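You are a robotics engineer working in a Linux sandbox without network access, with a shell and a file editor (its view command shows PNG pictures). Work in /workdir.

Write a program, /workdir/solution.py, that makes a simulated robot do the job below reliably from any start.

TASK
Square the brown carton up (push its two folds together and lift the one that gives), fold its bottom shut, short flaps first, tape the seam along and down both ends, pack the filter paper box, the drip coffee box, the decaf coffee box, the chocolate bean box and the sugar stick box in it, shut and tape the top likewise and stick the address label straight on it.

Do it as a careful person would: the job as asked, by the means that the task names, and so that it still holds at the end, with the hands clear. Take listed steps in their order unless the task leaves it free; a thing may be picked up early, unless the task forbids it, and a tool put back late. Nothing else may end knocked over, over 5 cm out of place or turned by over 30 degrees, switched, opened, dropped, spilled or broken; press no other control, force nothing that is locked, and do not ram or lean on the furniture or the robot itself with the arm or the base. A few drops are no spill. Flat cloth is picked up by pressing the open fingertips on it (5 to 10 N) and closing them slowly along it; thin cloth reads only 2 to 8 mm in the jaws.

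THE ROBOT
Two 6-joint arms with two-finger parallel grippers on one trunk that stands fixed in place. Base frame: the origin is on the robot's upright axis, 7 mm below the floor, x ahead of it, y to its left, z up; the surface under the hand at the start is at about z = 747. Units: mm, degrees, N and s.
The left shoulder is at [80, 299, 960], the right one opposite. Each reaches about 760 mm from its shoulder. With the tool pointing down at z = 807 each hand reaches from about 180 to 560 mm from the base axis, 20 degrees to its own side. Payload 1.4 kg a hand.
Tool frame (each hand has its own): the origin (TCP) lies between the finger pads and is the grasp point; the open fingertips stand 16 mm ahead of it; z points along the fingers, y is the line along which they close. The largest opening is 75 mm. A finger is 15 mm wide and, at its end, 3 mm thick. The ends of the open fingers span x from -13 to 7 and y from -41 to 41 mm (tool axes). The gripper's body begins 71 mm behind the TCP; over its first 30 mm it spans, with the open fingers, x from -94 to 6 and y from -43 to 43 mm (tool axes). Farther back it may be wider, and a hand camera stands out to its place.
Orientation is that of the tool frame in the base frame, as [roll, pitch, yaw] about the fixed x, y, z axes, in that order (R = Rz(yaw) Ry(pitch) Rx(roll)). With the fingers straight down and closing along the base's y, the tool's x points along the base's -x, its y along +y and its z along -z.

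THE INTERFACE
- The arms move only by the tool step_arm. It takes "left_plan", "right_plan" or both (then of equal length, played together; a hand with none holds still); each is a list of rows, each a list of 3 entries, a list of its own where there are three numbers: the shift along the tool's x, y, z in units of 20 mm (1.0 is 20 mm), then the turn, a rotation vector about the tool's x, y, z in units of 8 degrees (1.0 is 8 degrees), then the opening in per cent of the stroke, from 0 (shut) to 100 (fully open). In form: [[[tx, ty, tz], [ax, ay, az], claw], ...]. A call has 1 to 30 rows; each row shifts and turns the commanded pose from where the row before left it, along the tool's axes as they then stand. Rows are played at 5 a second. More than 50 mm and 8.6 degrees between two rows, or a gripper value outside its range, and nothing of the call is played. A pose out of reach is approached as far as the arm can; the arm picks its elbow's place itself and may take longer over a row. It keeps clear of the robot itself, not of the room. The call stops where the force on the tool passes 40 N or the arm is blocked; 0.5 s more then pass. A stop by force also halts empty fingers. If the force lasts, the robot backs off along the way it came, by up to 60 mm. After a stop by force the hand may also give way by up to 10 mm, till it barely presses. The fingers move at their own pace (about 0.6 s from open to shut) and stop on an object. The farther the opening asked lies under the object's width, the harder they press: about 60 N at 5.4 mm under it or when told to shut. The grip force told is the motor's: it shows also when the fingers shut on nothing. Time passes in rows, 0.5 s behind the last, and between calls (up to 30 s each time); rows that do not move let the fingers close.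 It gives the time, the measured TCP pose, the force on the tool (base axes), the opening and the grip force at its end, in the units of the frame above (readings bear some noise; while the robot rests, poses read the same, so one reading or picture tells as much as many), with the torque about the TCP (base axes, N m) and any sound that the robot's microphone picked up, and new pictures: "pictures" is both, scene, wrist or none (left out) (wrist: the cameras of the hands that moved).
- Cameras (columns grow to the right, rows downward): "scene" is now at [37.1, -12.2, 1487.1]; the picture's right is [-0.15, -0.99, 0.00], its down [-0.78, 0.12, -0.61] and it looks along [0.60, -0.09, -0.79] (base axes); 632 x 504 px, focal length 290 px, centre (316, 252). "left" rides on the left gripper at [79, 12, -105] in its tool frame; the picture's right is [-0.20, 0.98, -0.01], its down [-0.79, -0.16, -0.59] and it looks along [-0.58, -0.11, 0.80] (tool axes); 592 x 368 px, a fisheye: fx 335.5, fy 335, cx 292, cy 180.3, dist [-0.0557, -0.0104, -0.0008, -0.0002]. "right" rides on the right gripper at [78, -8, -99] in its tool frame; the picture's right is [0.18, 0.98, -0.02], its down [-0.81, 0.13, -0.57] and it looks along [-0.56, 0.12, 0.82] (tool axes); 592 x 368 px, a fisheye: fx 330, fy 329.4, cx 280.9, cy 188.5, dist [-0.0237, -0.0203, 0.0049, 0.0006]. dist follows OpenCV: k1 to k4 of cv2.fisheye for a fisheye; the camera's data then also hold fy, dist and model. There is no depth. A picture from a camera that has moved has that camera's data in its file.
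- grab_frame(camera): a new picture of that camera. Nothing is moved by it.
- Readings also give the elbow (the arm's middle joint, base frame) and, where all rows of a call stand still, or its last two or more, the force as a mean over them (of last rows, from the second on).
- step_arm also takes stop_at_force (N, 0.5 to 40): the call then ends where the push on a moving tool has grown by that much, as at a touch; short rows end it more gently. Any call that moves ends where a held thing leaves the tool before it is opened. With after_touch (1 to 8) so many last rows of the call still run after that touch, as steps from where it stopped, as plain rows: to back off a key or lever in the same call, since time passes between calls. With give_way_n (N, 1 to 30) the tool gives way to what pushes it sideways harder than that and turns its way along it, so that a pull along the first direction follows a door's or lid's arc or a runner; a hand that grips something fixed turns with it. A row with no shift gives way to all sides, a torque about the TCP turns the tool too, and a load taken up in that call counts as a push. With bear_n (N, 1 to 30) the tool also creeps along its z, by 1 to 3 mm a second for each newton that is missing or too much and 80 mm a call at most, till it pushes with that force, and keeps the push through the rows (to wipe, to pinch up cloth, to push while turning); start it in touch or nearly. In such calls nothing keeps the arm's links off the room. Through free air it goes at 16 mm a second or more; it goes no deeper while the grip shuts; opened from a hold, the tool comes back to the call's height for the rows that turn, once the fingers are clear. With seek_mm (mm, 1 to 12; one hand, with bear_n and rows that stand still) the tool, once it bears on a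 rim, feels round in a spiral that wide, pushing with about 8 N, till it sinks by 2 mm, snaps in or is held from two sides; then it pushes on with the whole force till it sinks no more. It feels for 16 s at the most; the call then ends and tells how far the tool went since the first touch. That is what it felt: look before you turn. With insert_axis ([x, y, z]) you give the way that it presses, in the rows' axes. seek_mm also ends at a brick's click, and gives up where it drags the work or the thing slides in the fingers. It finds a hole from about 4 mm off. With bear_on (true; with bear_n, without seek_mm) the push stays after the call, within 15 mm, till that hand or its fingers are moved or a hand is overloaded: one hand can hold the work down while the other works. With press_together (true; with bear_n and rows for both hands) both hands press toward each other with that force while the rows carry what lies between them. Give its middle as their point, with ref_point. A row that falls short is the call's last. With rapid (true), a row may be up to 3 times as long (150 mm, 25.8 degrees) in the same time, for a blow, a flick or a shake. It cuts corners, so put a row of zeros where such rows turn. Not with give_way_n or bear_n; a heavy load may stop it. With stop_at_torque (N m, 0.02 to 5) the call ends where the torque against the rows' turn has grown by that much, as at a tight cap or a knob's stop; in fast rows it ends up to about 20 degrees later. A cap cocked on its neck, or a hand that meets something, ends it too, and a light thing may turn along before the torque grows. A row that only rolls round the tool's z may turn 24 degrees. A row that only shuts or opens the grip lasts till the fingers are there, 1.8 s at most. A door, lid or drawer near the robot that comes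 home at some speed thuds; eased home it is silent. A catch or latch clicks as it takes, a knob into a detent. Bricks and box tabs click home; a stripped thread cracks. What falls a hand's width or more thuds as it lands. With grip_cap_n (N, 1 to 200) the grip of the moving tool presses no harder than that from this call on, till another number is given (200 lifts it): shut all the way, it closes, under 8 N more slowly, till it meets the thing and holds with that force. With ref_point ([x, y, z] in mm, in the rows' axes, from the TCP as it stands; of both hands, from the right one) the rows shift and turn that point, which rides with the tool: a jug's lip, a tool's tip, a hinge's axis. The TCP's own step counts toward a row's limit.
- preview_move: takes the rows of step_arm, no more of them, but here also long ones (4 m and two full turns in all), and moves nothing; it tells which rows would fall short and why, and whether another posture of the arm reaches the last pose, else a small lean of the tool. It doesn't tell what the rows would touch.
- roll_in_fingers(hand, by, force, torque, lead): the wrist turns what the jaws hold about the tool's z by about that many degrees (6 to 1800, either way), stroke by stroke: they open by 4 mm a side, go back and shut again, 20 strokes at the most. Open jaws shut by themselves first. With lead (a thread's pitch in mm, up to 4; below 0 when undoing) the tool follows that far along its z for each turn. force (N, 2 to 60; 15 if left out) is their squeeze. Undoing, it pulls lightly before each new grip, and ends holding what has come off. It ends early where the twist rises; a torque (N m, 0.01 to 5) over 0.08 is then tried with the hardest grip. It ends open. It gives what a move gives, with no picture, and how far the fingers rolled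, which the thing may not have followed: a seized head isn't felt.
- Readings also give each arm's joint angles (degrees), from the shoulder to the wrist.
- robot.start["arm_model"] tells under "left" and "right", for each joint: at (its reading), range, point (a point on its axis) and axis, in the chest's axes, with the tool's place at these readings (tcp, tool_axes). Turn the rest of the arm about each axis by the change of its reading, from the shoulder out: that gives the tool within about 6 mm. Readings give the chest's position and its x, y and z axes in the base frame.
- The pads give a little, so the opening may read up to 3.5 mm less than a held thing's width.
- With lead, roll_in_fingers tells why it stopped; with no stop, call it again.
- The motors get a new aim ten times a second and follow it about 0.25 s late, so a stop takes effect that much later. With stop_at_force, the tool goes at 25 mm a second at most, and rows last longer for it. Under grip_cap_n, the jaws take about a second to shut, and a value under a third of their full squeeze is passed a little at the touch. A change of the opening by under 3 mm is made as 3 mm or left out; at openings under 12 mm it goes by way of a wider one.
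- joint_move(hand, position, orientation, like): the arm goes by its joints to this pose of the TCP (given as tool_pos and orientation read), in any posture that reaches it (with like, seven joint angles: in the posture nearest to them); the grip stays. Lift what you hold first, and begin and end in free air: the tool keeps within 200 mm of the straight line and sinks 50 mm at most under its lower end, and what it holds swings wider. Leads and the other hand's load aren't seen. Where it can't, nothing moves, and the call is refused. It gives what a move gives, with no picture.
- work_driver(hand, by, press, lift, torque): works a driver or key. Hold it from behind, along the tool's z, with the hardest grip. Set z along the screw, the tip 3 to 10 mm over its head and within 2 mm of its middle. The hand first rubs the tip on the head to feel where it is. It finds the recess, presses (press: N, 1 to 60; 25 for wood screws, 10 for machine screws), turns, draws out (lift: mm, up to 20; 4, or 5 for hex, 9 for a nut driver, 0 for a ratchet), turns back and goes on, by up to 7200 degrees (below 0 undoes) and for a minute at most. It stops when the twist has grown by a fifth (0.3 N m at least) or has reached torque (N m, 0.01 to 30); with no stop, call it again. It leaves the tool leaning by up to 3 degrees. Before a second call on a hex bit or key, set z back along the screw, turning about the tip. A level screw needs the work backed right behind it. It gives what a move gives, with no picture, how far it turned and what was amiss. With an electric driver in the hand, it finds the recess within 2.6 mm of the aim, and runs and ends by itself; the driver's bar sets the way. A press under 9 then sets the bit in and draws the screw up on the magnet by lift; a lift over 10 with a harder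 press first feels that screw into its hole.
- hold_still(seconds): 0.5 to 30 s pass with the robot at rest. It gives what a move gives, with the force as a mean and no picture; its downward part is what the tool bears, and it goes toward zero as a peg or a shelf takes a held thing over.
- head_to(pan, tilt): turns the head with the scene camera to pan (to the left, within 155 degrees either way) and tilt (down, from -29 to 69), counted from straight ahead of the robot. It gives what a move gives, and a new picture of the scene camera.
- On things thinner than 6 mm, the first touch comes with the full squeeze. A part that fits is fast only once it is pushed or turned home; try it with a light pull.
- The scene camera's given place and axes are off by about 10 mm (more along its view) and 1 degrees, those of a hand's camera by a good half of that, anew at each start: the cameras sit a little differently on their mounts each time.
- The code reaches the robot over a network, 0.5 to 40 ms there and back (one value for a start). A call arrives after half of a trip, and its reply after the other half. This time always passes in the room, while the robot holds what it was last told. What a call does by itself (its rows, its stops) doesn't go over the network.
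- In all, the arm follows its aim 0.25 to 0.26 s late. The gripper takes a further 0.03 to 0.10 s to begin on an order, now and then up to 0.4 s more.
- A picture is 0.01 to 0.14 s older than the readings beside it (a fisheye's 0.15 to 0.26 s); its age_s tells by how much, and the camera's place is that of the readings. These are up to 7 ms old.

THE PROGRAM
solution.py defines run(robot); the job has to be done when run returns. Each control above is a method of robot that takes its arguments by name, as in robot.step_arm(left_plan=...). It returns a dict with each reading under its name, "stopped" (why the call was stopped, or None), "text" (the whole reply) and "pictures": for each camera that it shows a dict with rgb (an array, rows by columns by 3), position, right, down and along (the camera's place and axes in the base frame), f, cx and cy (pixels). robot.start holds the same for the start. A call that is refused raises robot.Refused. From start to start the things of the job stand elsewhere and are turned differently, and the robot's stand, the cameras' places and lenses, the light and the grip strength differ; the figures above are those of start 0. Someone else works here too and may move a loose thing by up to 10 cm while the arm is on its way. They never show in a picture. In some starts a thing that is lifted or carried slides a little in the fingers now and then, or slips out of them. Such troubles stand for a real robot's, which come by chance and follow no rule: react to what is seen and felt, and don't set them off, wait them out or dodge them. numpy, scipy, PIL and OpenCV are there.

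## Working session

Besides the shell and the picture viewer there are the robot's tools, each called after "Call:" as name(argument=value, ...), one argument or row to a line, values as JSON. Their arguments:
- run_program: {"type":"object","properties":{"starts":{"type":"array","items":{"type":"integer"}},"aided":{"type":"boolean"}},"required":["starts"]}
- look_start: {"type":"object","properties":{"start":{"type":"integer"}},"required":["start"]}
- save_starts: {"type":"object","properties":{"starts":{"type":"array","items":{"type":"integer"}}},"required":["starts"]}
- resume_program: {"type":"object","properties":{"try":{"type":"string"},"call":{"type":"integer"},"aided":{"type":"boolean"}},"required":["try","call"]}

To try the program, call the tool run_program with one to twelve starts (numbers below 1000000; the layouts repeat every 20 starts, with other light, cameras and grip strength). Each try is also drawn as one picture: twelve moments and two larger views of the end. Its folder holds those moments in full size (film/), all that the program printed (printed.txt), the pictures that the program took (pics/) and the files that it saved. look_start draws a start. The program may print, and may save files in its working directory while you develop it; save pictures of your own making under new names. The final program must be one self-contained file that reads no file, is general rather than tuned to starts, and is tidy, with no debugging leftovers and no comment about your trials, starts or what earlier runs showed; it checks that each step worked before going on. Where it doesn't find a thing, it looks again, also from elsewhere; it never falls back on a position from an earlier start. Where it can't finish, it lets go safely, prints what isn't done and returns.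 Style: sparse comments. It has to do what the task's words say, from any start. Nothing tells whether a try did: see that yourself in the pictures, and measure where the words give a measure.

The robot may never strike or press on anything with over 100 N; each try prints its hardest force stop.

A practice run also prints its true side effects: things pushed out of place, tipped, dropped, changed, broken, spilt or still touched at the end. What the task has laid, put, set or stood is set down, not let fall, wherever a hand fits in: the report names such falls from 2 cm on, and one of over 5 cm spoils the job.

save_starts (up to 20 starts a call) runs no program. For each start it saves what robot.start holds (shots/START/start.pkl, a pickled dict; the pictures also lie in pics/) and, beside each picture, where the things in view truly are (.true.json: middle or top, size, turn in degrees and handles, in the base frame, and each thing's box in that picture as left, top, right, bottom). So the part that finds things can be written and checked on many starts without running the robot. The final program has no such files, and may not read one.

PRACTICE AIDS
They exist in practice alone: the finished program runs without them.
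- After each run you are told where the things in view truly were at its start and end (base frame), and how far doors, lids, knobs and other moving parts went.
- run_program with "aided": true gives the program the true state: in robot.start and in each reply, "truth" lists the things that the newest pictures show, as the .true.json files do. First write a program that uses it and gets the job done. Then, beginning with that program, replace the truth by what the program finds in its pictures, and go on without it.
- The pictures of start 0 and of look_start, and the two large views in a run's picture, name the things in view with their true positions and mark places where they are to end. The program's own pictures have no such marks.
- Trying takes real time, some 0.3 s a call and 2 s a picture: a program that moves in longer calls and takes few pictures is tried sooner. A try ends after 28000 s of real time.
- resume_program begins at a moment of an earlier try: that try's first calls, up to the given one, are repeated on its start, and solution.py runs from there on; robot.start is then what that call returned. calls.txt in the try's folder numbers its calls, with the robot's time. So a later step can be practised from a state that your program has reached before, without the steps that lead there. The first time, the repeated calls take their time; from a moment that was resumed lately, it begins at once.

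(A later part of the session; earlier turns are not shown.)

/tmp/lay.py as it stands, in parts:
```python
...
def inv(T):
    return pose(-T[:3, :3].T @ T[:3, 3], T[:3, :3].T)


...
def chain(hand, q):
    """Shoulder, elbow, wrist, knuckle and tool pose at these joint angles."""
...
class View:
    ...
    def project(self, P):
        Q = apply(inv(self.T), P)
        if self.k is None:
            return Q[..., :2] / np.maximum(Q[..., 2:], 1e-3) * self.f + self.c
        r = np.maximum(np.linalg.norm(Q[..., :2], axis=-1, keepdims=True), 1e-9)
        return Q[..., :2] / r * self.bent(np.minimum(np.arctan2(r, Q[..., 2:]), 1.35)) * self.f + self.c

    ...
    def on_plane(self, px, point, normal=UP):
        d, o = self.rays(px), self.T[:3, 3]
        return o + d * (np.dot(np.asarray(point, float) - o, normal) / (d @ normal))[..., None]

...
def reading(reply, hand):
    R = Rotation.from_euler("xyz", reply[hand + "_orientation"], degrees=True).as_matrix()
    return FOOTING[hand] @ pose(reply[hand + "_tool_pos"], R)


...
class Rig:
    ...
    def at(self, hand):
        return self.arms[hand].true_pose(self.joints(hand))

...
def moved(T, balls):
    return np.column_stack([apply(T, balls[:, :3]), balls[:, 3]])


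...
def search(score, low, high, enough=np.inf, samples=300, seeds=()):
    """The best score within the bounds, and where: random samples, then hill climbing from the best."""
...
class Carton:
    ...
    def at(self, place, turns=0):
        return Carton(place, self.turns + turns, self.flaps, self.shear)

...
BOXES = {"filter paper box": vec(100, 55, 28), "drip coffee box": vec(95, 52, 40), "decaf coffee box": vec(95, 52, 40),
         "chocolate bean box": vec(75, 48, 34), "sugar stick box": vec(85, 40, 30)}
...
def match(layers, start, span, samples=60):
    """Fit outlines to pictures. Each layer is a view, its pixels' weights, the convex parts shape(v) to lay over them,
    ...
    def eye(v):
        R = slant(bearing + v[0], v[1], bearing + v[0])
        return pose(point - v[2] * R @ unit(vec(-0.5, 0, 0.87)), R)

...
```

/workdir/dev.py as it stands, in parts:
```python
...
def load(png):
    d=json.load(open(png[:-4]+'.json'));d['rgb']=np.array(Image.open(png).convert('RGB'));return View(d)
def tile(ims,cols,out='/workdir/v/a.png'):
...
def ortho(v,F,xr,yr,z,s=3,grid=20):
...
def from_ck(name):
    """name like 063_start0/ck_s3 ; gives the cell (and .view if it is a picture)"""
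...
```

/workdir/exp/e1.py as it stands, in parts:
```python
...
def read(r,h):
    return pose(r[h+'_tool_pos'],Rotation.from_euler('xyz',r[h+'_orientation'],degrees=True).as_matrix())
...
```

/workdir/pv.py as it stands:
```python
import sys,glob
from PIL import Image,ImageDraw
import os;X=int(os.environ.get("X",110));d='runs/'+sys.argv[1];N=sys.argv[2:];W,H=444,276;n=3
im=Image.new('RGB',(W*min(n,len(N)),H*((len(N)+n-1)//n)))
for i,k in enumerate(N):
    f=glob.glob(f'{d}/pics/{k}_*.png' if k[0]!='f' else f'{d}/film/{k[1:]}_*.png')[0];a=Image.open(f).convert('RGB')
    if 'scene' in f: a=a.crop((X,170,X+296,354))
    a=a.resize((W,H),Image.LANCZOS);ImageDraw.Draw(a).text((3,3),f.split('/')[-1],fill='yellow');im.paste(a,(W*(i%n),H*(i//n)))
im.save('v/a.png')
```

```bash
cd /workdir && cat src/cam.py; sed -n 1,120p src/see.py
```

```text
class View:
    def __init__(self, pic):
        self.rgb = np.ascontiguousarray(pic["rgb"])
        M = np.column_stack([pic["right"], pic["down"], pic["along"]]).astype(float)
        u, _, vt = np.linalg.svd(M)
        self.T = pose(pic["position"], u @ vt)
        self.f = vec(pic["f"], pic.get("fy", pic["f"]))
        self.c = vec(pic["cx"], pic["cy"]) - 0.5
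        self.k = np.array(pic["dist"], float) if "dist" in pic else None

    def bent(self, t):
        k, s = self.k, t * t
        return t * (1 + s * (k[0] + s * (k[1] + s * (k[2] + s * k[3]))))

    def project(self, P):
        Q = apply(inv(self.T), P)
        if self.k is None:
            return Q[..., :2] / np.maximum(Q[..., 2:], 1e-3) * self.f + self.c
        r = np.maximum(np.linalg.norm(Q[..., :2], axis=-1, keepdims=True), 1e-9)
        return Q[..., :2] / r * self.bent(np.minimum(np.arctan2(r, Q[..., 2:]), 1.35)) * self.f + self.c

    def rays(self, px):
        u = (np.asarray(px, float) - self.c) / self.f
        r = np.maximum(np.linalg.norm(u, axis=-1, keepdims=True), 1e-9)
        if self.k is None:
            t = np.arctan(r)
        else:
            table = np.linspace(0, 1.35, 400)
            t = np.interp(r, np.maximum.accumulate(self.bent(table)), table)
        return np.concatenate([u / r * np.sin(t), np.cos(t)], -1) @ self.T[:3, :3].T

    def on_plane(self, px, point, normal=UP):
        d, o = self.rays(px), self.T[:3, 3]
        return o + d * (np.dot(np.asarray(point, float) - o, normal) / (d @ normal))[..., None]

    def sample(self, P, image):
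        uv = self.project(P).astype(np.float32)
        return cv2.remap(image.astype(np.float32), uv[..., 0], uv[..., 1], cv2.INTER_LINEAR)

    def cover(self, parts, grow=0):
        """The pixels that these convex parts cover."""
        mask = np.zeros(self.rgb.shape[:2], np.uint8)
        for part in parts:
            cv2.fillConvexPoly(mask, cv2.convexHull(np.clip(8 * self.project(part), -1e5, 1e5).astype(np.int32)), 1, shift=3)
        return cv2.dilate(mask, np.ones((2 * grow + 1,) * 2, np.uint8)) > 0


def opened(mask, size):
    return cv2.morphologyEx(mask.astype(np.uint8), cv2.MORPH_OPEN, np.ones((size, size), np.uint8))


# Hue, saturation and lightness ranges, in log chromaticity about the camera's white.
COLOURS = {"table": (95, 160, 0.14, 9, 0), "carton": (-82, -30, 0.12, 0.58, 0), "red": (-33, 24, 0.45, 9, 0),
           "handle": (-47, 24, 0.45, 9, 0), "roll": (-75, -30, 0.45, 9, 0), "grey": (-180, 180, 0, 0.25, 0),
           "label": (-180, 180, 0, 0.22, 1.45), "sheet": (-180, 180, 0, 0.2, 1.1),
           "filter paper box": (-180, 180, 0, 0.2, 1.15), "drip coffee box": (-72, -34, 0.55, 9, 0),
           "decaf coffee box": (163, 200, 0.33, 9, 0), "chocolate bean box": (0, 60, 0.2, 0.8, 0),
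           "sugar stick box": (-105, -72, 0.45, 9, 0)}


def chroma(view):
    smooth = cv2.GaussianBlur(view.rgb.astype(np.float32), (0, 0), 0.7)
    logs = np.log(smooth + 8)
    return logs[..., 0] - logs[..., 1] + 1j * (logs[..., 2] - logs[..., 1]), smooth.mean(2)


def middling(tints):
    return np.median(tints.real) + 1j * np.median(tints.imag)


def white_balance(views):
    """A camera's tint on white things; the table's lightness and tint; the saturation of any broad green surface."""
    tint, light = (np.array(a) for a in zip(*map(chroma, views)))
    if views[0].camera == "scene":
        # A pale wall may pass for white here, but the robot's own grey plate is in view.
        plate = np.array([v.cover([Block(PLATE.T @ pose((125, 0, 12)), (130, 340, 0)).corners()]) for v in views])
        white = middling(tint[plate]) + 0.017 - 0.051j
    else:
        pale = (np.abs(tint - (0.06 - 0.12j)) < 0.22) & (light < 225)
        white = middling(tint[pale & (light > np.percentile(light[pale], 96))])
    table = ((tint - white) * np.exp(-2.3j)).real > 0.15
    green = (np.abs(np.angle(white - tint, deg=True) - 5) < 25) & (np.abs(np.abs(tint - white) - 0.32) < 0.17)
    return white, np.median(light[table]), middling(tint[table]) - white, abs(middling(tint[green]) - white) if green.mean() > 0.01 else 0


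def coloured(view, name):
    if not hasattr(view, "tint"):
        tint, light = chroma(view)
        view.tint, view.light = (tint - view.white[0]) * (light < 236), light / view.white[1]
        view.tint.imag = np.maximum(view.tint.imag, -1.1)
    first, last, weakest, strongest, darkest = COLOURS[name]
    hue, strength = np.angle(view.tint, deg=True), np.abs(view.tint)
    if name == "decaf coffee box":
        weakest = max(weakest, view.white[3] + 0.12)
    return ((hue - first) % 360 <= last - first) & (strength >= weakest) & (strength < strongest) & (view.light > darkest)


def bare(view):
    return coloured(view, "table") & (np.abs(view.tint / view.white[2] - 1) < 0.45)


def grown(mask, by):
    return cv2.dilate(mask.astype(np.uint8), np.ones((2 * by + 1,) * 2, np.uint8)) > 0


def blobs(mask, least):
    """The mask's patches, largest first, each as its outline."""
    outlines = cv2.findContours(mask.astype(np.uint8), cv2.RETR_EXTERNAL, cv2.CHAIN_APPROX_NONE)[0]
    return [c[:, 0] for c in sorted(outlines, key=cv2.contourArea, reverse=True) if cv2.contourArea(c) >= least]


def filled(view, outlines):
    return cv2.drawContours(np.zeros(view.rgb.shape[:2], np.uint8), list(outlines), -1, 1, -1) > 0


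def ahead(view, block):
    return (block.T[:3, 3] - view.T[:3, 3]) @ view.T[:3, 2] > 30


def hidden(cell, view, point=None, skip=()):
    """The pixels that the robot covers, and known things that are nearer than the point."""
    eye = view.T[:3, 3]
    mask = view.cover([PLATE.corners()] * (view.camera == "scene"), 2).astype(np.uint8)
    for hand, (q, width) in view.hands.items():
        balls = arm_balls(hand, q, hand_balls(width), whole=True)
        for *centre, radius in balls[:32] if hand == view.camera else balls:
            if (centre - eye) @ view.T[:3, 2] > radius:
                at = view.project(centre + (radius + 5) * np.vstack([view.T[:3, :3].T, np.zeros(3)]))
                cv2.circle(mask, tuple(at[3].astype(int).tolist()), int(np.linalg.norm(at - at[3], axis=1).max() * 1.1) + 1, 1, -1)
    if point is not None:
        nearer = [b for b in cell.solids("table", "trunk", *skip).blocks if b.T[2, 3] + b.size.max() / 2 > point[2]
                  and np.linalg.norm(b.T[:3, 3] - eye) < np.linalg.norm(point - eye) and ahead(view, b)]
        mask |= view.cover([b.balls(60)[:, :3] for b in nearer])
    return mask > 0


def match(layers, start, span, samples=60):
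    """Fit outlines to pictures. Each layer is a view, its pixels' weights, the convex parts shape(v) to lay over them,
    and perhaps parts that screen these. Gives the v that covers the most weight, how well the first layer is filled, and that weight."""
    start, span = np.array(start, float), np.array(span, float)
    windows = []
    for view, weights, *shapes in layers:
        seen = view.project(np.vstack([p for step in np.vstack([np.diag(span), -np.diag(span)]) for p in shapes[0](start + step)]))
        low, high = (np.clip(p, 0, weights.shape[::-1]).astype(int) for p in (seen.min(0) - 8, seen.max(0) + 8))
        if (high - low).min() > 3:
            zoom = 360 / (high - low).max()
            field = cv2.resize(weights[low[1]:high[1], low[0]:high[0]].astype(np.float32), None, fx=zoom, fy=zoom)
            windows.append((view, shapes, low, zoom, field, cv2.GaussianBlur(field, (0, 0), max(2, 0.9 * zoom))))
        elif not windows:
            return start, 0.0, 0.0

    def drawn(v, view, shapes, low, zoom, field, _):
        canvas = np.zeros(field.shape, np.uint8)
        for ink, parts in zip((1, 0), (shape(v) for shape in shapes)):
            if parts:
                points = 8 * ((view.project(np.vstack(parts)) - low + 0.5) * zoom - 0.5)
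                for part in np.split(np.clip(points, -1e5, 1e5).astype(np.int32), np.cumsum([len(p) for p in parts])[:-1]):
                    cv2.fillConvexPoly(canvas, cv2.convexHull(part), ink, shift=3)
        return canvas

    def score(v):
        doubt, canvases = 0.002 * np.sum(((v - start) / span) ** 2), [drawn(v, *w) for w in windows]
        return sum((cv2.mean(w[5], c)[0] - doubt) * cv2.countNonZero(c) / w[3] ** 2 for w, c in zip(windows, canvases))

    v = search(score, start - span, start + span, samples=samples, seeds=[start])[1]
    for step in (1.0, -0.5):
        simplex = v + step * np.vstack([np.zeros(len(v)), np.diag(np.minimum(span, 3))])
        v = minimize(lambda u: -score(u), v, method="Nelder-Mead", options={"initial_simplex": simplex, "xatol": 0.1, "fatol": 9}).x
    covered = windows[0][4][drawn(v, *windows[0]) > 0]
```

```bash
cd /workdir && cat > /tmp/g.py <<'E'
import glob,re
from collections import Counter
C=Counter()
for f in sorted(glob.glob('runs/0[89]*_start*/log.txt')):
    L=open(f).read().split('\n')
    last=None
    for i,l in enumerate(L):
        m=re.match(r'pack (\w+) .*\[\s*(\S+)\s+(\S+?)\s*\]',l)
        if m: last=(m[1],float(m[2]),float(m[3]))
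        if l.startswith('in ') and last:
            bad='TROUBLE' in L[i+1]
            C[last[0],int(abs(last[1])//10*10),bad]+=1
            if last[0] in('drip','decaf') and abs(last[1])>22 or bad: print(f[5:17],last,re.search(r'e\[.*?\]',l)[0],L[i+1][:60] if bad else '')
print(sorted(C.items()))
E
python3 /tmp/g.py; grep -l "does not go down" runs/*/printed.txt; grep -h -i -E "crush|crack|broke|spoil" runs/0[6-9]*/*.txt runs/1*/*.txt | cut -c1-150 | sort | uniq -c | head
```

```text
091_start107 ('chocolate', 3.0, -18.8) e[1 4 22] TROUBLE the chocolate bean box does not go down into its pla
[(('chocolate', 0, False), 64), (('chocolate', 0, True), 1), (('chocolate', 10, False), 12), (('chocolate', 20, False), 4), (('decaf', 0, False), 12), (('decaf', 10, False), 68), (('drip', 0, False), 8), (('drip', 10, False), 72), (('filter', 10, False), 1), (('filter', 20, False), 1), (('filter', 30, False), 81), (('sugar', 10, False), 80)]
runs/074_start4/printed.txt
runs/079_start233/printed.txt
runs/080_start5/printed.txt
runs/091_start107/printed.txt
runs/101_start853/printed.txt
      1   !call 75  heard: crack
```

```bash
cd /workdir && cat dev.py; sed -n 60,140p exp/common.py; cat exp/full.py
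```

```text
import sys,pickle,json,glob,os
for f in open('/workdir/src/ORDER').read().split():
    exec(open(f'/workdir/src/{f}.py').read())
from PIL import Image
np.set_printoptions(precision=2,suppress=True,linewidth=200)
def load(png):
    d=json.load(open(png[:-4]+'.json'));d['rgb']=np.array(Image.open(png).convert('RGB'));return View(d)
def tile(ims,cols,out='/workdir/v/a.png'):
    h=max(i.shape[0] for i in ims);w=max(i.shape[1] for i in ims)
    cols=min(cols,len(ims))
    W=np.zeros((h*((len(ims)+cols-1)//cols),w*cols,3),np.uint8)
    for k,i in enumerate(ims):
        if i.ndim==2:i=np.dstack([i]*3)
        W[(k//cols)*h:(k//cols)*h+i.shape[0],(k%cols)*w:(k%cols)*w+i.shape[1]]=i
    Image.fromarray(W).save(out)

def note(*a): print(*a)
class FakeRobot:
    def __init__(s,n): s.start=pickle.load(open(f'/workdir/shots/{n}/start.pkl','rb'))
def load_views(f):
    out=[]
    for d in pickle.load(open(f,'rb')):
        v=View.__new__(View);v.__dict__.update(d);out.append(v)
    return out
def true_things(s):
    return {t['name']:t for c in ('scene','left','right') for t in json.load(open(f'/workdir/shots/{s}/pics/000_{c}.true.json'))['things']}

def ortho(v,F,xr,yr,z,s=3,grid=20):
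    X,Y=np.meshgrid(np.arange(xr[0],xr[1],1/s),np.arange(yr[1],yr[0],-1/s))
    P=apply(F,np.dstack([X,Y,np.full_like(X,z)]))
    uv=v.project(P).astype(np.float32)
    im=cv2.remap(v.rgb,uv[...,0],uv[...,1],cv2.INTER_CUBIC)
    im=(255*(im/255.)**0.7).astype(np.uint8)
    if grid:
        for x in range(-(-xr[0]//grid)*grid,xr[1],grid):
            cv2.putText(im,str(x),(int((x-xr[0])*s)-10,10),0,0.35,(255,255,0))
            for y in range(-(-yr[0]//grid)*grid,yr[1],grid):
                cv2.circle(im,(int((x-xr[0])*s),int((yr[1]-y)*s)),1,(0,255,0),-1)
                cv2.putText(im,str(y),(0,int((yr[1]-y)*s)+4),0,0.35,(255,255,0))
    return im
def use_cal(s):
    d=pickle.load(open(f'/workdir/cal/{s}.pkl','rb'))
    for h in HANDS: ZERO[h],_,FOOTING[h]=d[h]
    return d
def layout(s,boxes=True):
    K=json.load(open(f'/workdir/cal/{s}_truth.json'))
    if isinstance(K,list): K={t['name']:t for t in K}
    K={**true_things(s),**K}
    tp=lambda n:pose(K[n]['centre'],rz(K[n]['yaw']))
    c=Cell.__new__(Cell);c.table=min(t['foot_top_z'][0] for n,t in K.items() if n.endswith('box'))
    c.blocks={'trunk':TRUNK,'table':[Block(pose((600,0,c.table-50)),(1400,3000,100))]}
    for n,t in K.items():
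        if n.endswith('box') and boxes: c.blocks[n]=[Block(tp(n),t['size'])]
    c.gun_home=tp('red tape gun');c.blocks['gun']=gun_blocks(c.gun_home)
    c.blocks['feeder']=[Block(tp('address label')@pose((0,20,-37)),(120,145,75))]
    k=K['brown carton inside'];c.flat=pose((*k['top'][:2],c.table),rz(k['yaw']+90))@pose((44.5,0,0))
    if boxes: c.blocks['carton']=[Block(c.flat@pose((0,-75,6)),(253,372,12))]
    c.K=K;return c
def from_ck(name):
    """name like 063_start0/ck_s3 ; gives the cell (and .view if it is a picture)"""
    os.environ['DRY']=os.environ['KEEP']='1';d=os.getcwd();os.chdir('/tmp/dry_start0')
    if 'back_' not in globals(): exec(open('/workdir/exp/common.py').read().replace("LOG=open('log.txt','w')","LOG=sys.stdout"),globals())
    os.chdir(d)
    if not name: return
    class F(FakeRobot):
        r={}
        def put(s,*a):pass
    c,x=resumed(F(0),(name if name[0]=='/' else '/workdir/runs/'+name)+'.pkl')
    if 'view' in x: c.view=x['view'];c.view.rgb=cv2.imdecode(x['png'],1);c.view.white=c.white[c.view.camera]
    return c
def why(c,h,T,balls,skip=()):
    q,m=solve_arm(h,T);B=arm_balls(h,q,balls);W=arm_balls(h,q,balls,True)
    g={n:Solids(bl).gaps(B) for n,bl in c.blocks.items() if n not in skip}
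    n=min(g,key=lambda n:g[n].min());i=g[n].argmin()
    print(q.round(),round(m),n,round(g[n].min()),i,(B[i]-(0,0,c.table,0)).round(),T[:3,2].round(2),'self',round(Solids([],W[-6:]).room(W[:len(balls)])))
IMS=[]
def spy(size=260,only=None):
    """draw every match() into IMS"""
    global match
    M=match
    def match(layers,*a):
        out=M(layers,*a);v=out[0]
        view,w,shape=max(layers,key=lambda l:len(l[2](v)))[:3];P=view.project(np.vstack(shape(v)));c=(P.max(0)+P.min(0))/2;r=np.ptp(P,axis=0).max()*0.72;k=size/(2*r)
        A=np.array([[k,0,(r-c[0])*k],[0,k,(r-c[1])*k]])
        for im,sh in [((255*(view.rgb/255.)**0.7).astype(np.uint8),shape)]+[(np.dstack([(w*100+128).astype(np.uint8)]*3),sh) for _,w,sh,*_ in layers][:only]:
            im=cv2.warpAffine(im,A,(size,size),flags=cv2.INTER_NEAREST)
            for p in sh(v): cv2.polylines(im,[cv2.convexHull(((view.project(p)-c+r)*k).round().astype(np.int32))],True,(0,255,0))
            IMS.append(im)
        return out
def vnote(*a): print(*a)
def seen(s):
    from_ck('');use_cal(s)
    c=Cell.__new__(Cell);c.__dict__.update(back_(pickle.load(open('/workdir/cal/%d_seen.pkl'%s,'rb'))));c.blocks['trunk']=TRUNK;return c
    return o
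def checkpoint(R,name,**extra):
    pickle.dump(dict(cal=(ZERO,FOOTING),cell=flat_(R),known=KNOWN,n=NCALL[0],start=START,extra=flat_(extra)),open('ck_%s.pkl'%name,'wb'))
def resumed(robot,path):
    d=pickle.load(open(path,'rb'));R=back_(d['cell']);R.robot=robot;R.last=robot.start
    R.white={k:(tuple(w)+(0.27,))[:4] for k,w in R.white.items()}
    R.__dict__={'retrying':False,'creased':[False,False],'gun_out':False,'lost_over_carton':None,**R.__dict__}
    KNOWN.update(d['known']);NCALL[0]=d['n'];ZERO.update(d['cal'][0]);FOOTING.update(d['cal'][1])
    if DRY:
        for h in HANDS:
            T=inv(FOOTING[h])@R.arms[h].sent;robot.put(h,T[:3,3],Rotation.from_matrix(T[:3,:3]));robot.r[h+'_opening']=R.arms[h].width
        R.last=dict(robot.r)
    return R,back_(d['extra'])
def tpose(n):
    t=KNOWN[n];return pose(t['centre'],rz(t['yaw']))
def bstate(R,name,F,h='left'):
    if DRY: return
    seen=name in truth(R.call('grab_frame',camera=h));t=KNOWN[name];D=inv(F)@tpose(name);note('   ',name[:5],D[:3,3].round(),round(wrap(heading(D),180)),'tilt',t['tilt'],'' if seen else 'UNSEEN')
def bnote(R,name,b):
    if DRY: return
    if not b: return note('    none',NCALL[0])
    D=inv(tpose(name))@b.T;note('    err',NCALL[0],D[:2,3].round(),round(wrap(heading(D),180)),b.size[2],'tilt',KNOWN[name]['tilt'])
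def snap(R,tag):
    if DRY: return
    h='right' if tag=='off' else 'left';R.look(h);R.look();t=KNOWN['address label'];note(tag,NCALL[0],(R.at(h)[:3,3]-R.aim(h)[:3,3]).round(),np.round(R.last[h+'_force']),round(R.opening(h),1),np.round(t['centre']),'y',t['yaw'],'t',t['tilt'])
def cached_ready(R):
    d=pickle.load(open('/workdir/cal/%d.pkl'%(START%20),'rb'));R.head=d['head']
    for h in HANDS: ZERO[h],R.arms[h].mount,FOOTING[h]=d[h];R.arms[h].sent=FOOTING[h]@R.arms[h].sent
    for h in HANDS: R.go(h, chain(h, vec(*PARK))[-1], STROKE, joints=True, speed=200)
    R.__dict__.update(back_(pickle.load(open('/workdir/cal/%d_seen.pkl'%(START%20),'rb'))))
    if DRY and START>=2000:
        dz=DICE.uniform(727,756)-R.table;R.table+=dz;note('table',round(R.table))
        for k in ('flat','gun_home','label'): setattr(R,k,raised(getattr(R,k),dz))
        for k,g in R.blocks.items():
            for b in g*(k!='trunk'): b.T=raised(b.T,dz)
if DRY:
    Rig.at=lambda s,h:s.aim(h)
    Rig.joints=lambda s,h:s.arms[h].q
    Rig.opening=lambda s,h:s.arms[h].width or (getattr(s,'dry_width',22) if s.holding[h] in BOXES or sys._getframe(1).f_code.co_name in('take_box','grip_gun') else 22 if s.holding[h] else 3)
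    if 'KEEP' not in os.environ:
        Rig.look=lambda *a,**k:None
        find_gun_in=lambda c,v,*a:c.gun_home
        find_label_in=lambda c,v,*a:c.label
        find_flat_in=lambda c,v:c.flat
        DICE=np.random.default_rng(START);J=float(START>=2000)
        def find_carton_in(c,v,*a):
            if not hasattr(c.carton,'seen'):
                c.carton.place=c.carton.place@pose((*J*DICE.uniform(-6,6,2),0),rz(J*DICE.uniform(-3.5,3.5)));c.carton.seen=1
            return c.carton
        find_box_in=lambda c,v,n:(c.blocks[n][0],1-(START>=3000 and DICE.random()<.05))
        def find_box_closely(c,v,n,g): close_look(c,n,g.T[:3,3]);return g
        def scatter(c,n,size,at,r,turn):
            for _ in range(200):
                b=lying(c,(*(at[:2,3]+DICE.uniform(*r)*rz(DICE.uniform(0,360))[:2,0]),heading(at)+DICE.uniform(-turn,turn)),size)
                if c.solids(n,'table').room(b.balls(15))>1 and c.inland(b.balls()).min()>10 and np.linalg.norm(b.T[:2,3]-(80,299))<690: c.blocks[n]=[b];note('  scatter',n[:5],b.T[:2,3].round(),round(heading(b.T)),size);return True
        EVENTS=[0]
        def confirm_box(c,h,n):
            b=c.blocks[n][0]
            if START>=3000 and EVENTS[0]<3+2*(START>=6000) and DICE.random()<0.15+.1*(START>=6000) and scatter(c,n,b.size,b.T,(40,100),20): EVENTS[0]+=1;raise Trouble('moved')
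            return b.T
        def bstate(c,n,F,h='left'):
            if START>=3000 and EVENTS[0]<4+3*(START>=6000) and c.holding[h]==n and DICE.random()<0.15+.15*(START>=6000) and scatter(c,n,BOXES[n][[0,2,1] if DICE.random()<.3 else [0,1,2]],F,(0,120),60):
                EVENTS[0]+=1;c.hold(h);raise Trouble('slipped')
        def find_fallen_gun_in(c,v,*a):
            G=c.blocks['gun'][0].T@pose((90,18,5))
            return G if abs(G[2,2])<.5 else spot(c,*G[:2,3],heading(G))@GUN_RESTS[int(G[2,2]<0)]
        find_gun_in=find_fallen_gun_in
        find_handle_in=lambda c,v,G:G
        seam_is_taped=lambda c:True
        fit_label=lambda c,e,p,s:e@pose(p+J*vec(*DICE.uniform(-4,4,2),0),rz(J*DICE.uniform(-6,6)))@pose(-p)
        see_held_gun=lambda R,h:R.at(h)@inv(pose(GUN_GRIPS[h][:3,3])@nudge(J*DICE.uniform(-1,1,6)*(9,4,3,3,2,4))@pose(-GUN_GRIPS[h][:3,3])@GUN_GRIPS[h])
else:
    _look=Rig.look
    def look(R,*a,**k):
        v=_look(R,*a,**k)
        if R.white: checkpoint(R,'v%d'%NCALL[0],view=v,png=cv2.imencode('.png',v.rgb)[1])
        return v
    Rig.look=look
    _see_carton=see_carton
    def see_carton(R,*a):
        P0=R.carton.place;c=_see_carton(R,*a);D=inv(P0)@c.place;s=''
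def run(robot):
    R=Cell(robot);truth(robot.start)
    try: run_steps(R)
    except Exception: note('CRASH',traceback.format_exc()[-900:])
    away(robot)
```

```bash
cd /workdir && cat > /tmp/a.py <<'E'
exec(open('/workdir/dev.py').read())
v=load('runs/101_start853/pics/478_left.png')
s=pickle.load(open('shots/0/start.pkl','rb'));mount=inv(reading(s,'left'))@View(s['pictures']['left']).T
T=v.T@inv(mount);print(T.round(2))
sc=load('runs/101_start853/pics/473_scene.png')
for z in (775,785,795):
  print(z,v.on_plane(np.array([[240,120],[355,112],[198,5],[355,5]]),(0,0,z)).round())
E
python3 /tmp/a.py; grep -E "^STEP|^pack|^in |hover" runs/096_start813/log.txt | sed -n '/STEP 7/,/STEP 8/p' | cut -c1-110; python3 vw.py 096_start813 from=429 | cut -c1-400
```

```text
[[ -0.71   0.3    0.63 343.9 ]
 [  0.18   0.95  -0.25 418.15]
 [ -0.68  -0.07  -0.73 820.65]
 [  0.     0.     0.     1.  ]]
775 [[355. 371. 775.]
 [384. 430. 775.]
 [274. 416. 775.]
 [300. 456. 775.]]
785 [[336. 386. 785.]
 [361. 436. 785.]
 [267. 424. 785.]
 [289. 458. 785.]]
795 [[317. 400. 795.]
 [338. 442. 795.]
 [260. 432. 795.]
 [278. 460. 795.]]
STEP 7 pack the boxes call 429 t 797 22:13 cpu 103
pack filter paper box 7 [39.  -6.9] 4
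  hover [71. 12.] 1 0.99
pack filter paper box 7 [39.   8.8] -26
  hover [-1.  2.] 0 1.0
pack filter paper box 7 [39.  -8.6] 7
  hover [-1.  0.] 0 1.0
in t=872 l[464 145 773] e[2 -1 4] F[0 0 1] o54  C[538 131 787] y-91 t90 bbf=90 bw=88 fbf=90 lbf=92 rbf=98 
pack drip coffee box 9 [14.5 40.7] 9
  hover [-2.  1.] -1 0.99
in t=918 l[448 61 775] e[3 -3 5] F[0 0 0] o51  C[538 131 787] y-91 t90 bbf=90 bw=88 fbf=90 lbf=92 rbf=93 
pack decaf coffee box 8 [12.7 39.6] 8
  hover [-3. -0.] -1 1.0
in t=990 l[478 64 775] e[5 -1 5] F[0 0 0] o51  C[536 132 787] y-91 t90 bbf=90 bw=88 fbf=90 lbf=90 rbf=90 
pack chocolate bean box 9 [  9.4 -16.8] 9
  hover [-1.  3.] 0 1.0
in t=1030 l[459 168 798] e[0 -1 4] F[-1 0 1] o48  C[534 132 787] y-91 t90 bbf=90 bw=88 fbf=90 rbf=90 
pack sugar stick box 11 [11.3 40.3] 11
  hover [2. 1.] 0 1.0
in t=1070 l[471 71 806] e[2 0 2] F[1 0 -1] o39  C[534 132 787] y-91 t90 bbf=90 bw=88 fbf=90 lbf=90 rbf=90 
STEP 8 fold the top call 576 t 1084 22:22 cpu 166
430 431 434l 437 438 443l 455 460l 467 475 476 479l 488 512 513 517l 524 532 533 536l 545 553 554 559l 568 577 580 594 597 609 613 693 696 710 711 713r 724l 725 735r 736 741 790r 791 799l 800 815 816 817 818 828r 829 835 836l 837 844l 845 849l 850 858 859l 860 861 866l 867 872l 873 877l 878 881l 882 888 889 896l 897 898 899
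```

```bash
cd /workdir && cat > /tmp/g.py <<'E'
import glob,re,numpy as np
A=[]
for f in sorted(glob.glob('runs/0[89]*_start*/log.txt')):
    L=open(f).read().split('\n')
    for i,l in enumerate(L):
        m=re.match(r'  hover \[\s*(\S+)\s+(\S+?)\s*\] (\S+) (\S+)',l)
        if m:
            a=[float(x) for x in m.groups()];A.append(a)
            if 6<abs(a[0])<30 and a[3]>.7: print(f[5:17],a,L[i-1][:60],'|',L[i+1][:50])
A=np.array(A);print(len(A),np.histogram(A[A[:,3]>.7,0],[-99,-27,-15,-10,-7,-5,-3,0,3,5,7,10,15,27,99]))
E
python3 /tmp/g.py; python3 - <<'E'
exec(open('/workdir/dev.py').read())
ims=[]
for n in ('472','473'):
    v=load('runs/101_start853/pics/%s_scene.png'%n)
    ims.append(ortho(v,np.eye(4),(200,440),(300,540),783,2,40))
v=load('runs/101_start853/pics/478_left.png');ims.append(ortho(v,np.eye(4),(200,440),(300,540),783,2,40))
tile(ims,3)
E
```

```text
080_start16/ [-12.0, -10.0, 2.0, 0.9] fetch drip coffee box -42 -4 [   2.    23.6  -11.9   38.5 -1 |     drip  [-23. -23.   0.] -11 tilt 0 
080_start16/ [-9.0, 5.0, 1.0, 1.0] pack filter paper box 7 [39.  -8.7] 7 |     filte [-2. -3. -3.] -1 tilt 0 
080_start234 [7.0, 2.0, -1.0, 1.0] pack sugar stick box 11 [11.5 40.4] 11 |     sugar [ 1. -3. -1.] 0 tilt 1 
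080_start244 [7.0, 0.0, -2.0, 1.0] pack drip coffee box 9 [14.6 40.7] 9 |     drip  [-0. -0. -3.] -1 tilt 1 
080_start248 [18.0, 7.0, 14.0, 0.97] shift filter paper box left 10 [ -13.   32.    1.   11.    1 | TROUBLE the left hand cannot reach [599. 471. 812.
080_start248 [14.0, 10.0, 15.0, 0.97] shift filter paper box left 10 [ -13.   32.    1.   11.    1 | TROUBLE the left hand cannot reach [603. 472. 812.
080_start248 [8.0, 7.0, 13.0, 0.96] shift filter paper box left 10 [ -13.   32.    1.   11.    1 | TROUBLE the left hand cannot reach [599. 471. 812.
080_start5/l [11.0, -6.0, 1.0, 1.0] fetch filter paper box -95 -7 [   3.    45.4  -23.3   41.1 - |     filte [ 7. -7. -1.] -1 tilt 0 
080_start5/l [12.0, 1.0, 1.0, 1.0]   edge 0.0 pack_boxes pack_box take_box |   edge 0.0 pack_boxes pack_box take_box
080_start5/l [-24.0, -11.0, 83.0, 0.92]   edge 0.0 pack_boxes pack_box take_box | TROUBLE the filter paper box is not where it was p
080_start5/l [-12.0, -15.0, 79.0, 0.98]   edge 0.0 pack_boxes pack_box take_box |   edge -0.2 pack_box take_box let_go
080_start5/l [-14.0, 6.0, 10.0, 0.75] fetch filter paper box 0 -1 [  1.7   5.  -24.3  10.6 123.5]  | TROUBLE the left hand cannot reach [660. 222. 820.
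081_start220 [16.0, 16.0, 25.0, 0.98] shift filter paper box left 0 12 [-4. 30. -0.  4.] [442. 457 | TROUBLE the filter paper box is not where it was m
081_start233 [-25.0, -12.0, -48.0, 0.93] shift filter paper box left 0 12 [-19.  39.   1.   6.] [448. | TROUBLE the filter paper box is not where it was p
081_start233 [-28.0, -11.0, -48.0, 0.92] shift filter paper box left 0 12 [-19.  39.   1.   6.] [448. | TROUBLE the left hand missed the filter paper box 
081_start233 [-27.0, -20.0, -14.0, 0.99] shift filter paper box left 0 12 [-15.  15.   1.  11.] [448. | TROUBLE the left hand missed the filter paper box 
081_start262 [-21.0, 16.0, 14.0, 0.82] shift filter paper box left 0 9 [26. 25. -0.  5.] [335. 322. | TROUBLE the left hand missed the filter paper box 
081_start263 [8.0, 7.0, 2.0, 1.0] pack drip coffee box 9 [ 2.  32.7] 7 |     drip  [ 0. -1. -3.] 0 tilt 1 
081_start266 [13.0, 62.0, 4.0, 0.79] pack sugar stick box 11 [11.5 40.4] 11 | TROUBLE the sugar stick box is not where it was pa
081_start5/l [10.0, -2.0, 3.0, 0.95] fetch chocolate bean box -166 -32 [  3.2  60.   23.4  44.5 1 |     choco [-12.  13.   0.] 23 tilt 0 
081_start5/l [13.0, -3.0, 2.0, 0.92] fetch filter paper box -133 -29 [  3.4  60.   12.7  42.  106 |     filte [-0. 12.  0.] 10 tilt 0 
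083_start303 [16.0, 12.0, -5.0, 1.0] fetch filter paper box -107 -77 [ 0.5 34.8 18.7 57.2 96.9] [ |     filte [-14.   9.   1.] 1 tilt 0 
083_start303 [10.0, 7.0, 2.0, 1.0] pack drip coffee box 8 [ 1.5 32.3] 7 |     drip  [-1. -3. -4.] -1 tilt 1 
084_start305 [7.0, 1.0, -1.0, 0.99] shift sugar stick box left 0 12 [-21.  44.  -1.  -0.] [594.  |     sugar [ 6. -4.  3.] -2 tilt 1 
084_start305 [8.0, -1.0, 1.0, 0.93] fetch chocolate bean box -168 -32 [  3.2  60.   14.2  46.4 1 |     choco [-11.   9.   0.] 25 tilt 0 
084_start305 [15.0, -9.0, 4.0, 1.0] fetch chocolate bean box -61 -30 [ 4.  33.6 -1.8 30.7 82. ]  |     choco [1. 3. 0.] -2 tilt 0 
084_start305 [11.0, 0.0, 2.0, 0.96] fetch filter paper box -131 -29 [  3.4  60.   16.3  42.4 110 |     filte [1. 9. 0.] 9 tilt 0 
084_start311 [7.0, 1.0, 0.0, 0.99] pack drip coffee box 9 [14.5 40.7] 9 |     drip  [ 1.  1. -2.] 0 tilt 2 
084_start314 [-7.0, -2.0, 0.0, 0.97] shift filter paper box left 1 3 [-19.  35.  -0.  -7.] [383.  |     filte [ 3. -0. -1.] 0 tilt 1 
084_start316 [7.0, 3.0, 1.0, 0.99] shift sugar stick box left 0 12 [-20.  43.  -0. -12.] [615.  |     sugar [ 2.  2. -7.] 1 tilt 2 
085_start316 [-7.0, 3.0, 0.0, 0.92] shift decaf coffee box left 0 12 [ 4. 38. -0. -8.] [530. 402 |     decaf [-2.  5. -4.] 3 tilt 1 
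085_start316 [-19.0, -1.0, 2.0, 0.97] fetch drip coffee box -134 -36 [  1.9  55.   17.6  51.2 124. |     drip  [-9. -1. -1.] 15 tilt 0 
085_start343 [12.0, 6.0, 0.0, 0.99] shift filter paper box left 0 12 [-26.  43.  -0. -12.] [352. |     filte [ 1. -2. -6.] 0 tilt 2 
085_start343 [8.0, 3.0, 1.0, 1.0] pack drip coffee box 9 [ 7.2 36. ] 7 |     drip  [ 1. -1. -6.] -2 tilt 1 
085_start356 [7.0, 5.0, 0.0, 1.0] shift sugar stick box left 0 12 [-4. 48. -0. -3.] [615. 376. |     sugar [1. 2. 0.] 1 tilt 1 
085_start356 [-12.0, -4.0, 7.0, 1.0] fetch drip coffee box -143 -37 [  1.9  53.5  10.6  54.4 112. |     drip  [-35. -24.   1.] -12 tilt 0 
091_start356 [-10.0, -6.0, 5.0, 0.98] fetch drip coffee box -139 -37 [  1.9  59.1  14.9  50.5 124. |     drip  [-10.  -6.   1.] 14 tilt 0 
091_start356 [10.0, 7.0, 1.0, 1.0] pack sugar stick box 11 [11.2 40.5] 11 |     sugar [ 3.  2. -2.] 1 tilt 0 
094_start707 [-9.0, -0.0, 0.0, 0.88] shift sugar stick box left 0 12 [-9. 48. -0. -2.] [600. 380. |     sugar [-3.  1. -1.] 1 tilt 1 
096_start812 [8.0, 2.0, 1.0, 0.89] shift drip coffee box left 0 12 [-22.  21.  -1.  -1.] [484.  |     drip  [2. 0. 1.] -1 tilt 1 
096_start816 [-13.0, -6.0, 3.0, 1.0] fetch drip coffee box -139 -37 [  2.   56.4   8.8  50.8 125. |     drip  [-10.  -5.  -0.] 15 tilt 0 
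096_start818 [-15.0, -77.0, 92.0, 0.99] pack chocolate bean box 9 [ 21.7 -12.5] 9 | TROUBLE the chocolate bean box is not where it was
096_start820 [7.0, 1.0, -2.0, 0.99] shift drip coffee box left 0 12 [-25.  16.  -1. -10.] [486.  |     drip  [ 7.  1. -3.] 1 tilt 7 
096_start823 [8.0, 8.0, 1.0, 0.99] shift filter paper box left 0 12 [-26.  48.  -1. -11.] [345. |   !call 137 stopped in row 4 (left hand): the held
096_start823 [9.0, 4.0, 1.0, 0.99] shift filter paper box left 0 12 [-14.  46.  -0.  -9.] [362. |     filte [  0.   2. -10.] 0 tilt 0 
096_start824 [8.0, -2.0, 3.0, 1.0] shift drip coffee box left 0 12 [ 6. 14. -0. -1.] [565. 354. |     drip  [ 0. -0. -2.] 0 tilt 1 
097_start812 [11.0, -1.0, 0.0, 0.89] shift drip coffee box left 0 12 [-22.  21.  -1.  -1.] [484.  |     drip  [1. 0. 1.] -1 tilt 2 
097_start825 [7.0, -6.0, 1.0, 1.0] shift filter paper box left 0 12 [ 13. -25.   1. -11.] [354. |   edge 0.1 <genexpr> shift_box take_box
097_start828 [-7.0, -2.0, 0.0, 1.0] pack chocolate bean box 10 [  2.1 -19.1] 10 | TROUBLE the left hand missed the chocolate bean bo
097_start834 [-8.0, 2.0, -1.0, 0.97] pack drip coffee box 9 [13.6 40.1] 9 |     drip  [3. 1. 2.] 1 tilt 2 
099_start845 [11.0, -2.0, 1.0, 0.99] fetch filter paper box -134 -29 [   3.4   60.    -5.4   40.9 |     filte [ 12. -11.  -1.] -11 tilt 0 
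099_start845 [17.0, -1.0, 1.0, 1.0] shift filter paper box left 0 7 [ 4. 36. -1. -7.] [369. 354. |   edge 0.2 shift_box take_box go
934 (array([  9,   5,   6,   4,  15,  29, 276, 428,  78,  31,  16,  12,   5,
        10]), array([-99, -27, -15, -10,  -7,  -5,  -3,   0,   3,   5,   7,  10,  15,
        27,  99]))
```

View /workdir/v/a.png

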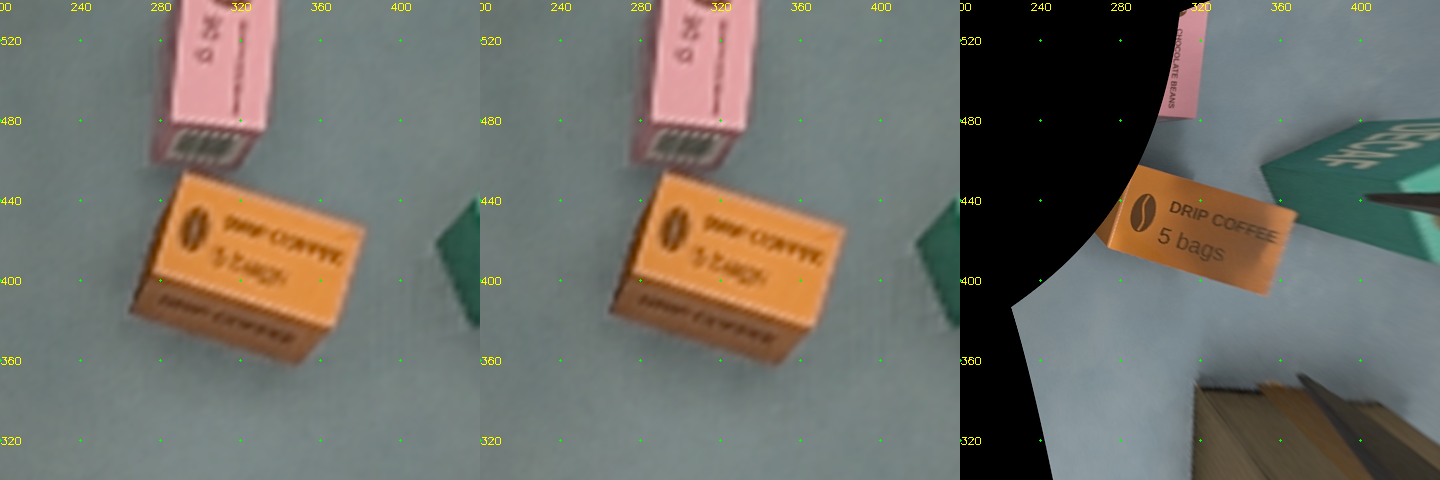

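```bash
cd /workdir && cat > /tmp/a.py <<'E'
exec(open('/workdir/dev.py').read())
ims=[];out=[]
for run in sorted(glob.glob('runs/09[167]_start*')):
    for f in sorted(glob.glob(run+'/ck_v*.pkl'),key=lambda f:int(f.split('_v')[1][:-4])):
        d=pickle.load(open(f,'rb'));cc=d['cell'][2]
        if cc['holding']['left'] not in BOXES or d['extra']['view'][2]['camera']!='scene': continue
        out.append(f[5:-4])
pickle.dump(out,open('/tmp/held.pkl','wb'));print(len(out))
for f in out[::7][:18]:
    c=from_ck(f);v=c.view;name=c.holding['left']
    P=moved(c.at('left') if 0 else chain('left',v.hands['left'][0])[-1],c.held['left'])[:,:3]
    p=v.project(P);m=p.mean(0);z=2.5;A=np.array([[z,0,110-z*m[0]],[0,z,110-z*m[1]]])
    im=cv2.warpAffine(v.rgb,A,(220,220),flags=cv2.INTER_CUBIC)
    cv2.polylines(im,[cv2.convexHull((p*z+A[:,2]).round().astype(np.int32))],True,(0,255,0))
    ims.append(im)
tile(ims,6)
E
python3 /tmp/a.py
```

```text
166
```

View /workdir/v/a.png

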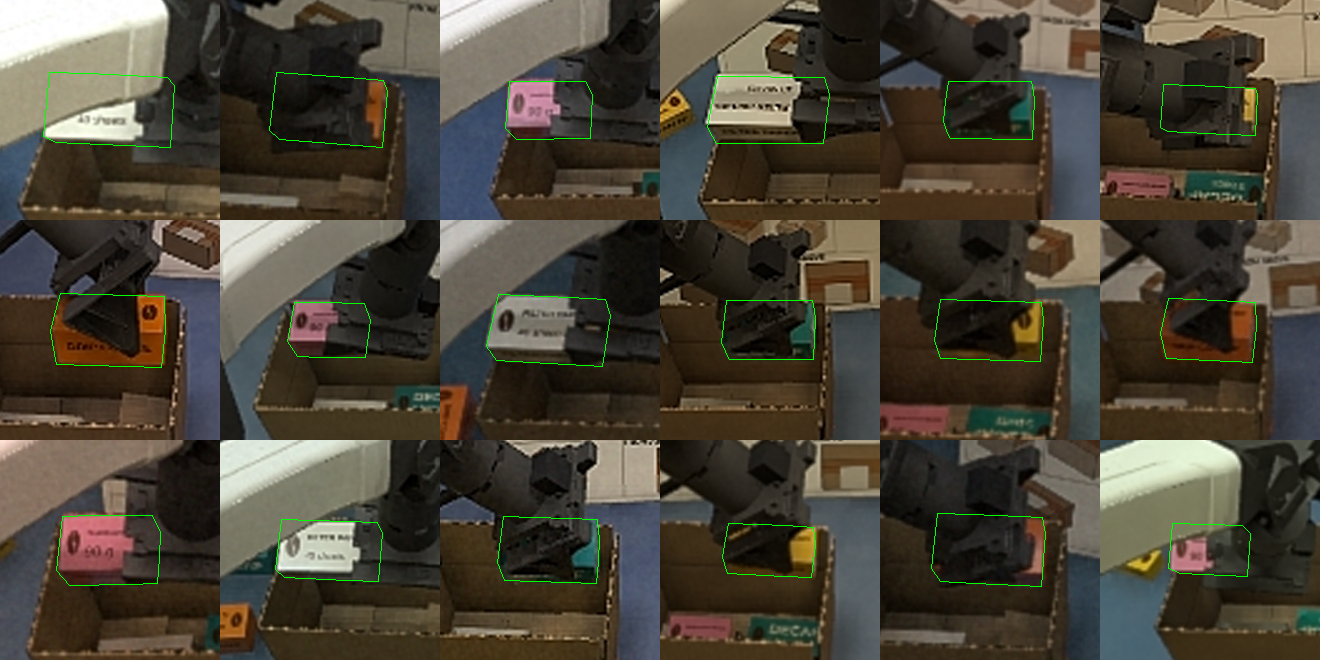

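```bash
cd /workdir && ls runs/096_start813/pics | grep left.png | sed -n '1,200p' | tr '\n' ' ' | sed 's/_left.png//g'; echo;  python3 pv.py 096_start813 $(ls runs/096_start813/pics | grep left.png | sed 's/_left.png//g' | awk '$1>455 && $1<580' | head -18)
```

```text
000 011 014 016 018 021 023 026 028 030 033 035 077 082 088 097 102 107 117 121 127 318 399 460 469 473 478 486 490 498 505 509 520 525 528 535 543 547 555 562 566 576 585 589 599 750 825 862 870 875 885 892 898 903 907 922 
```

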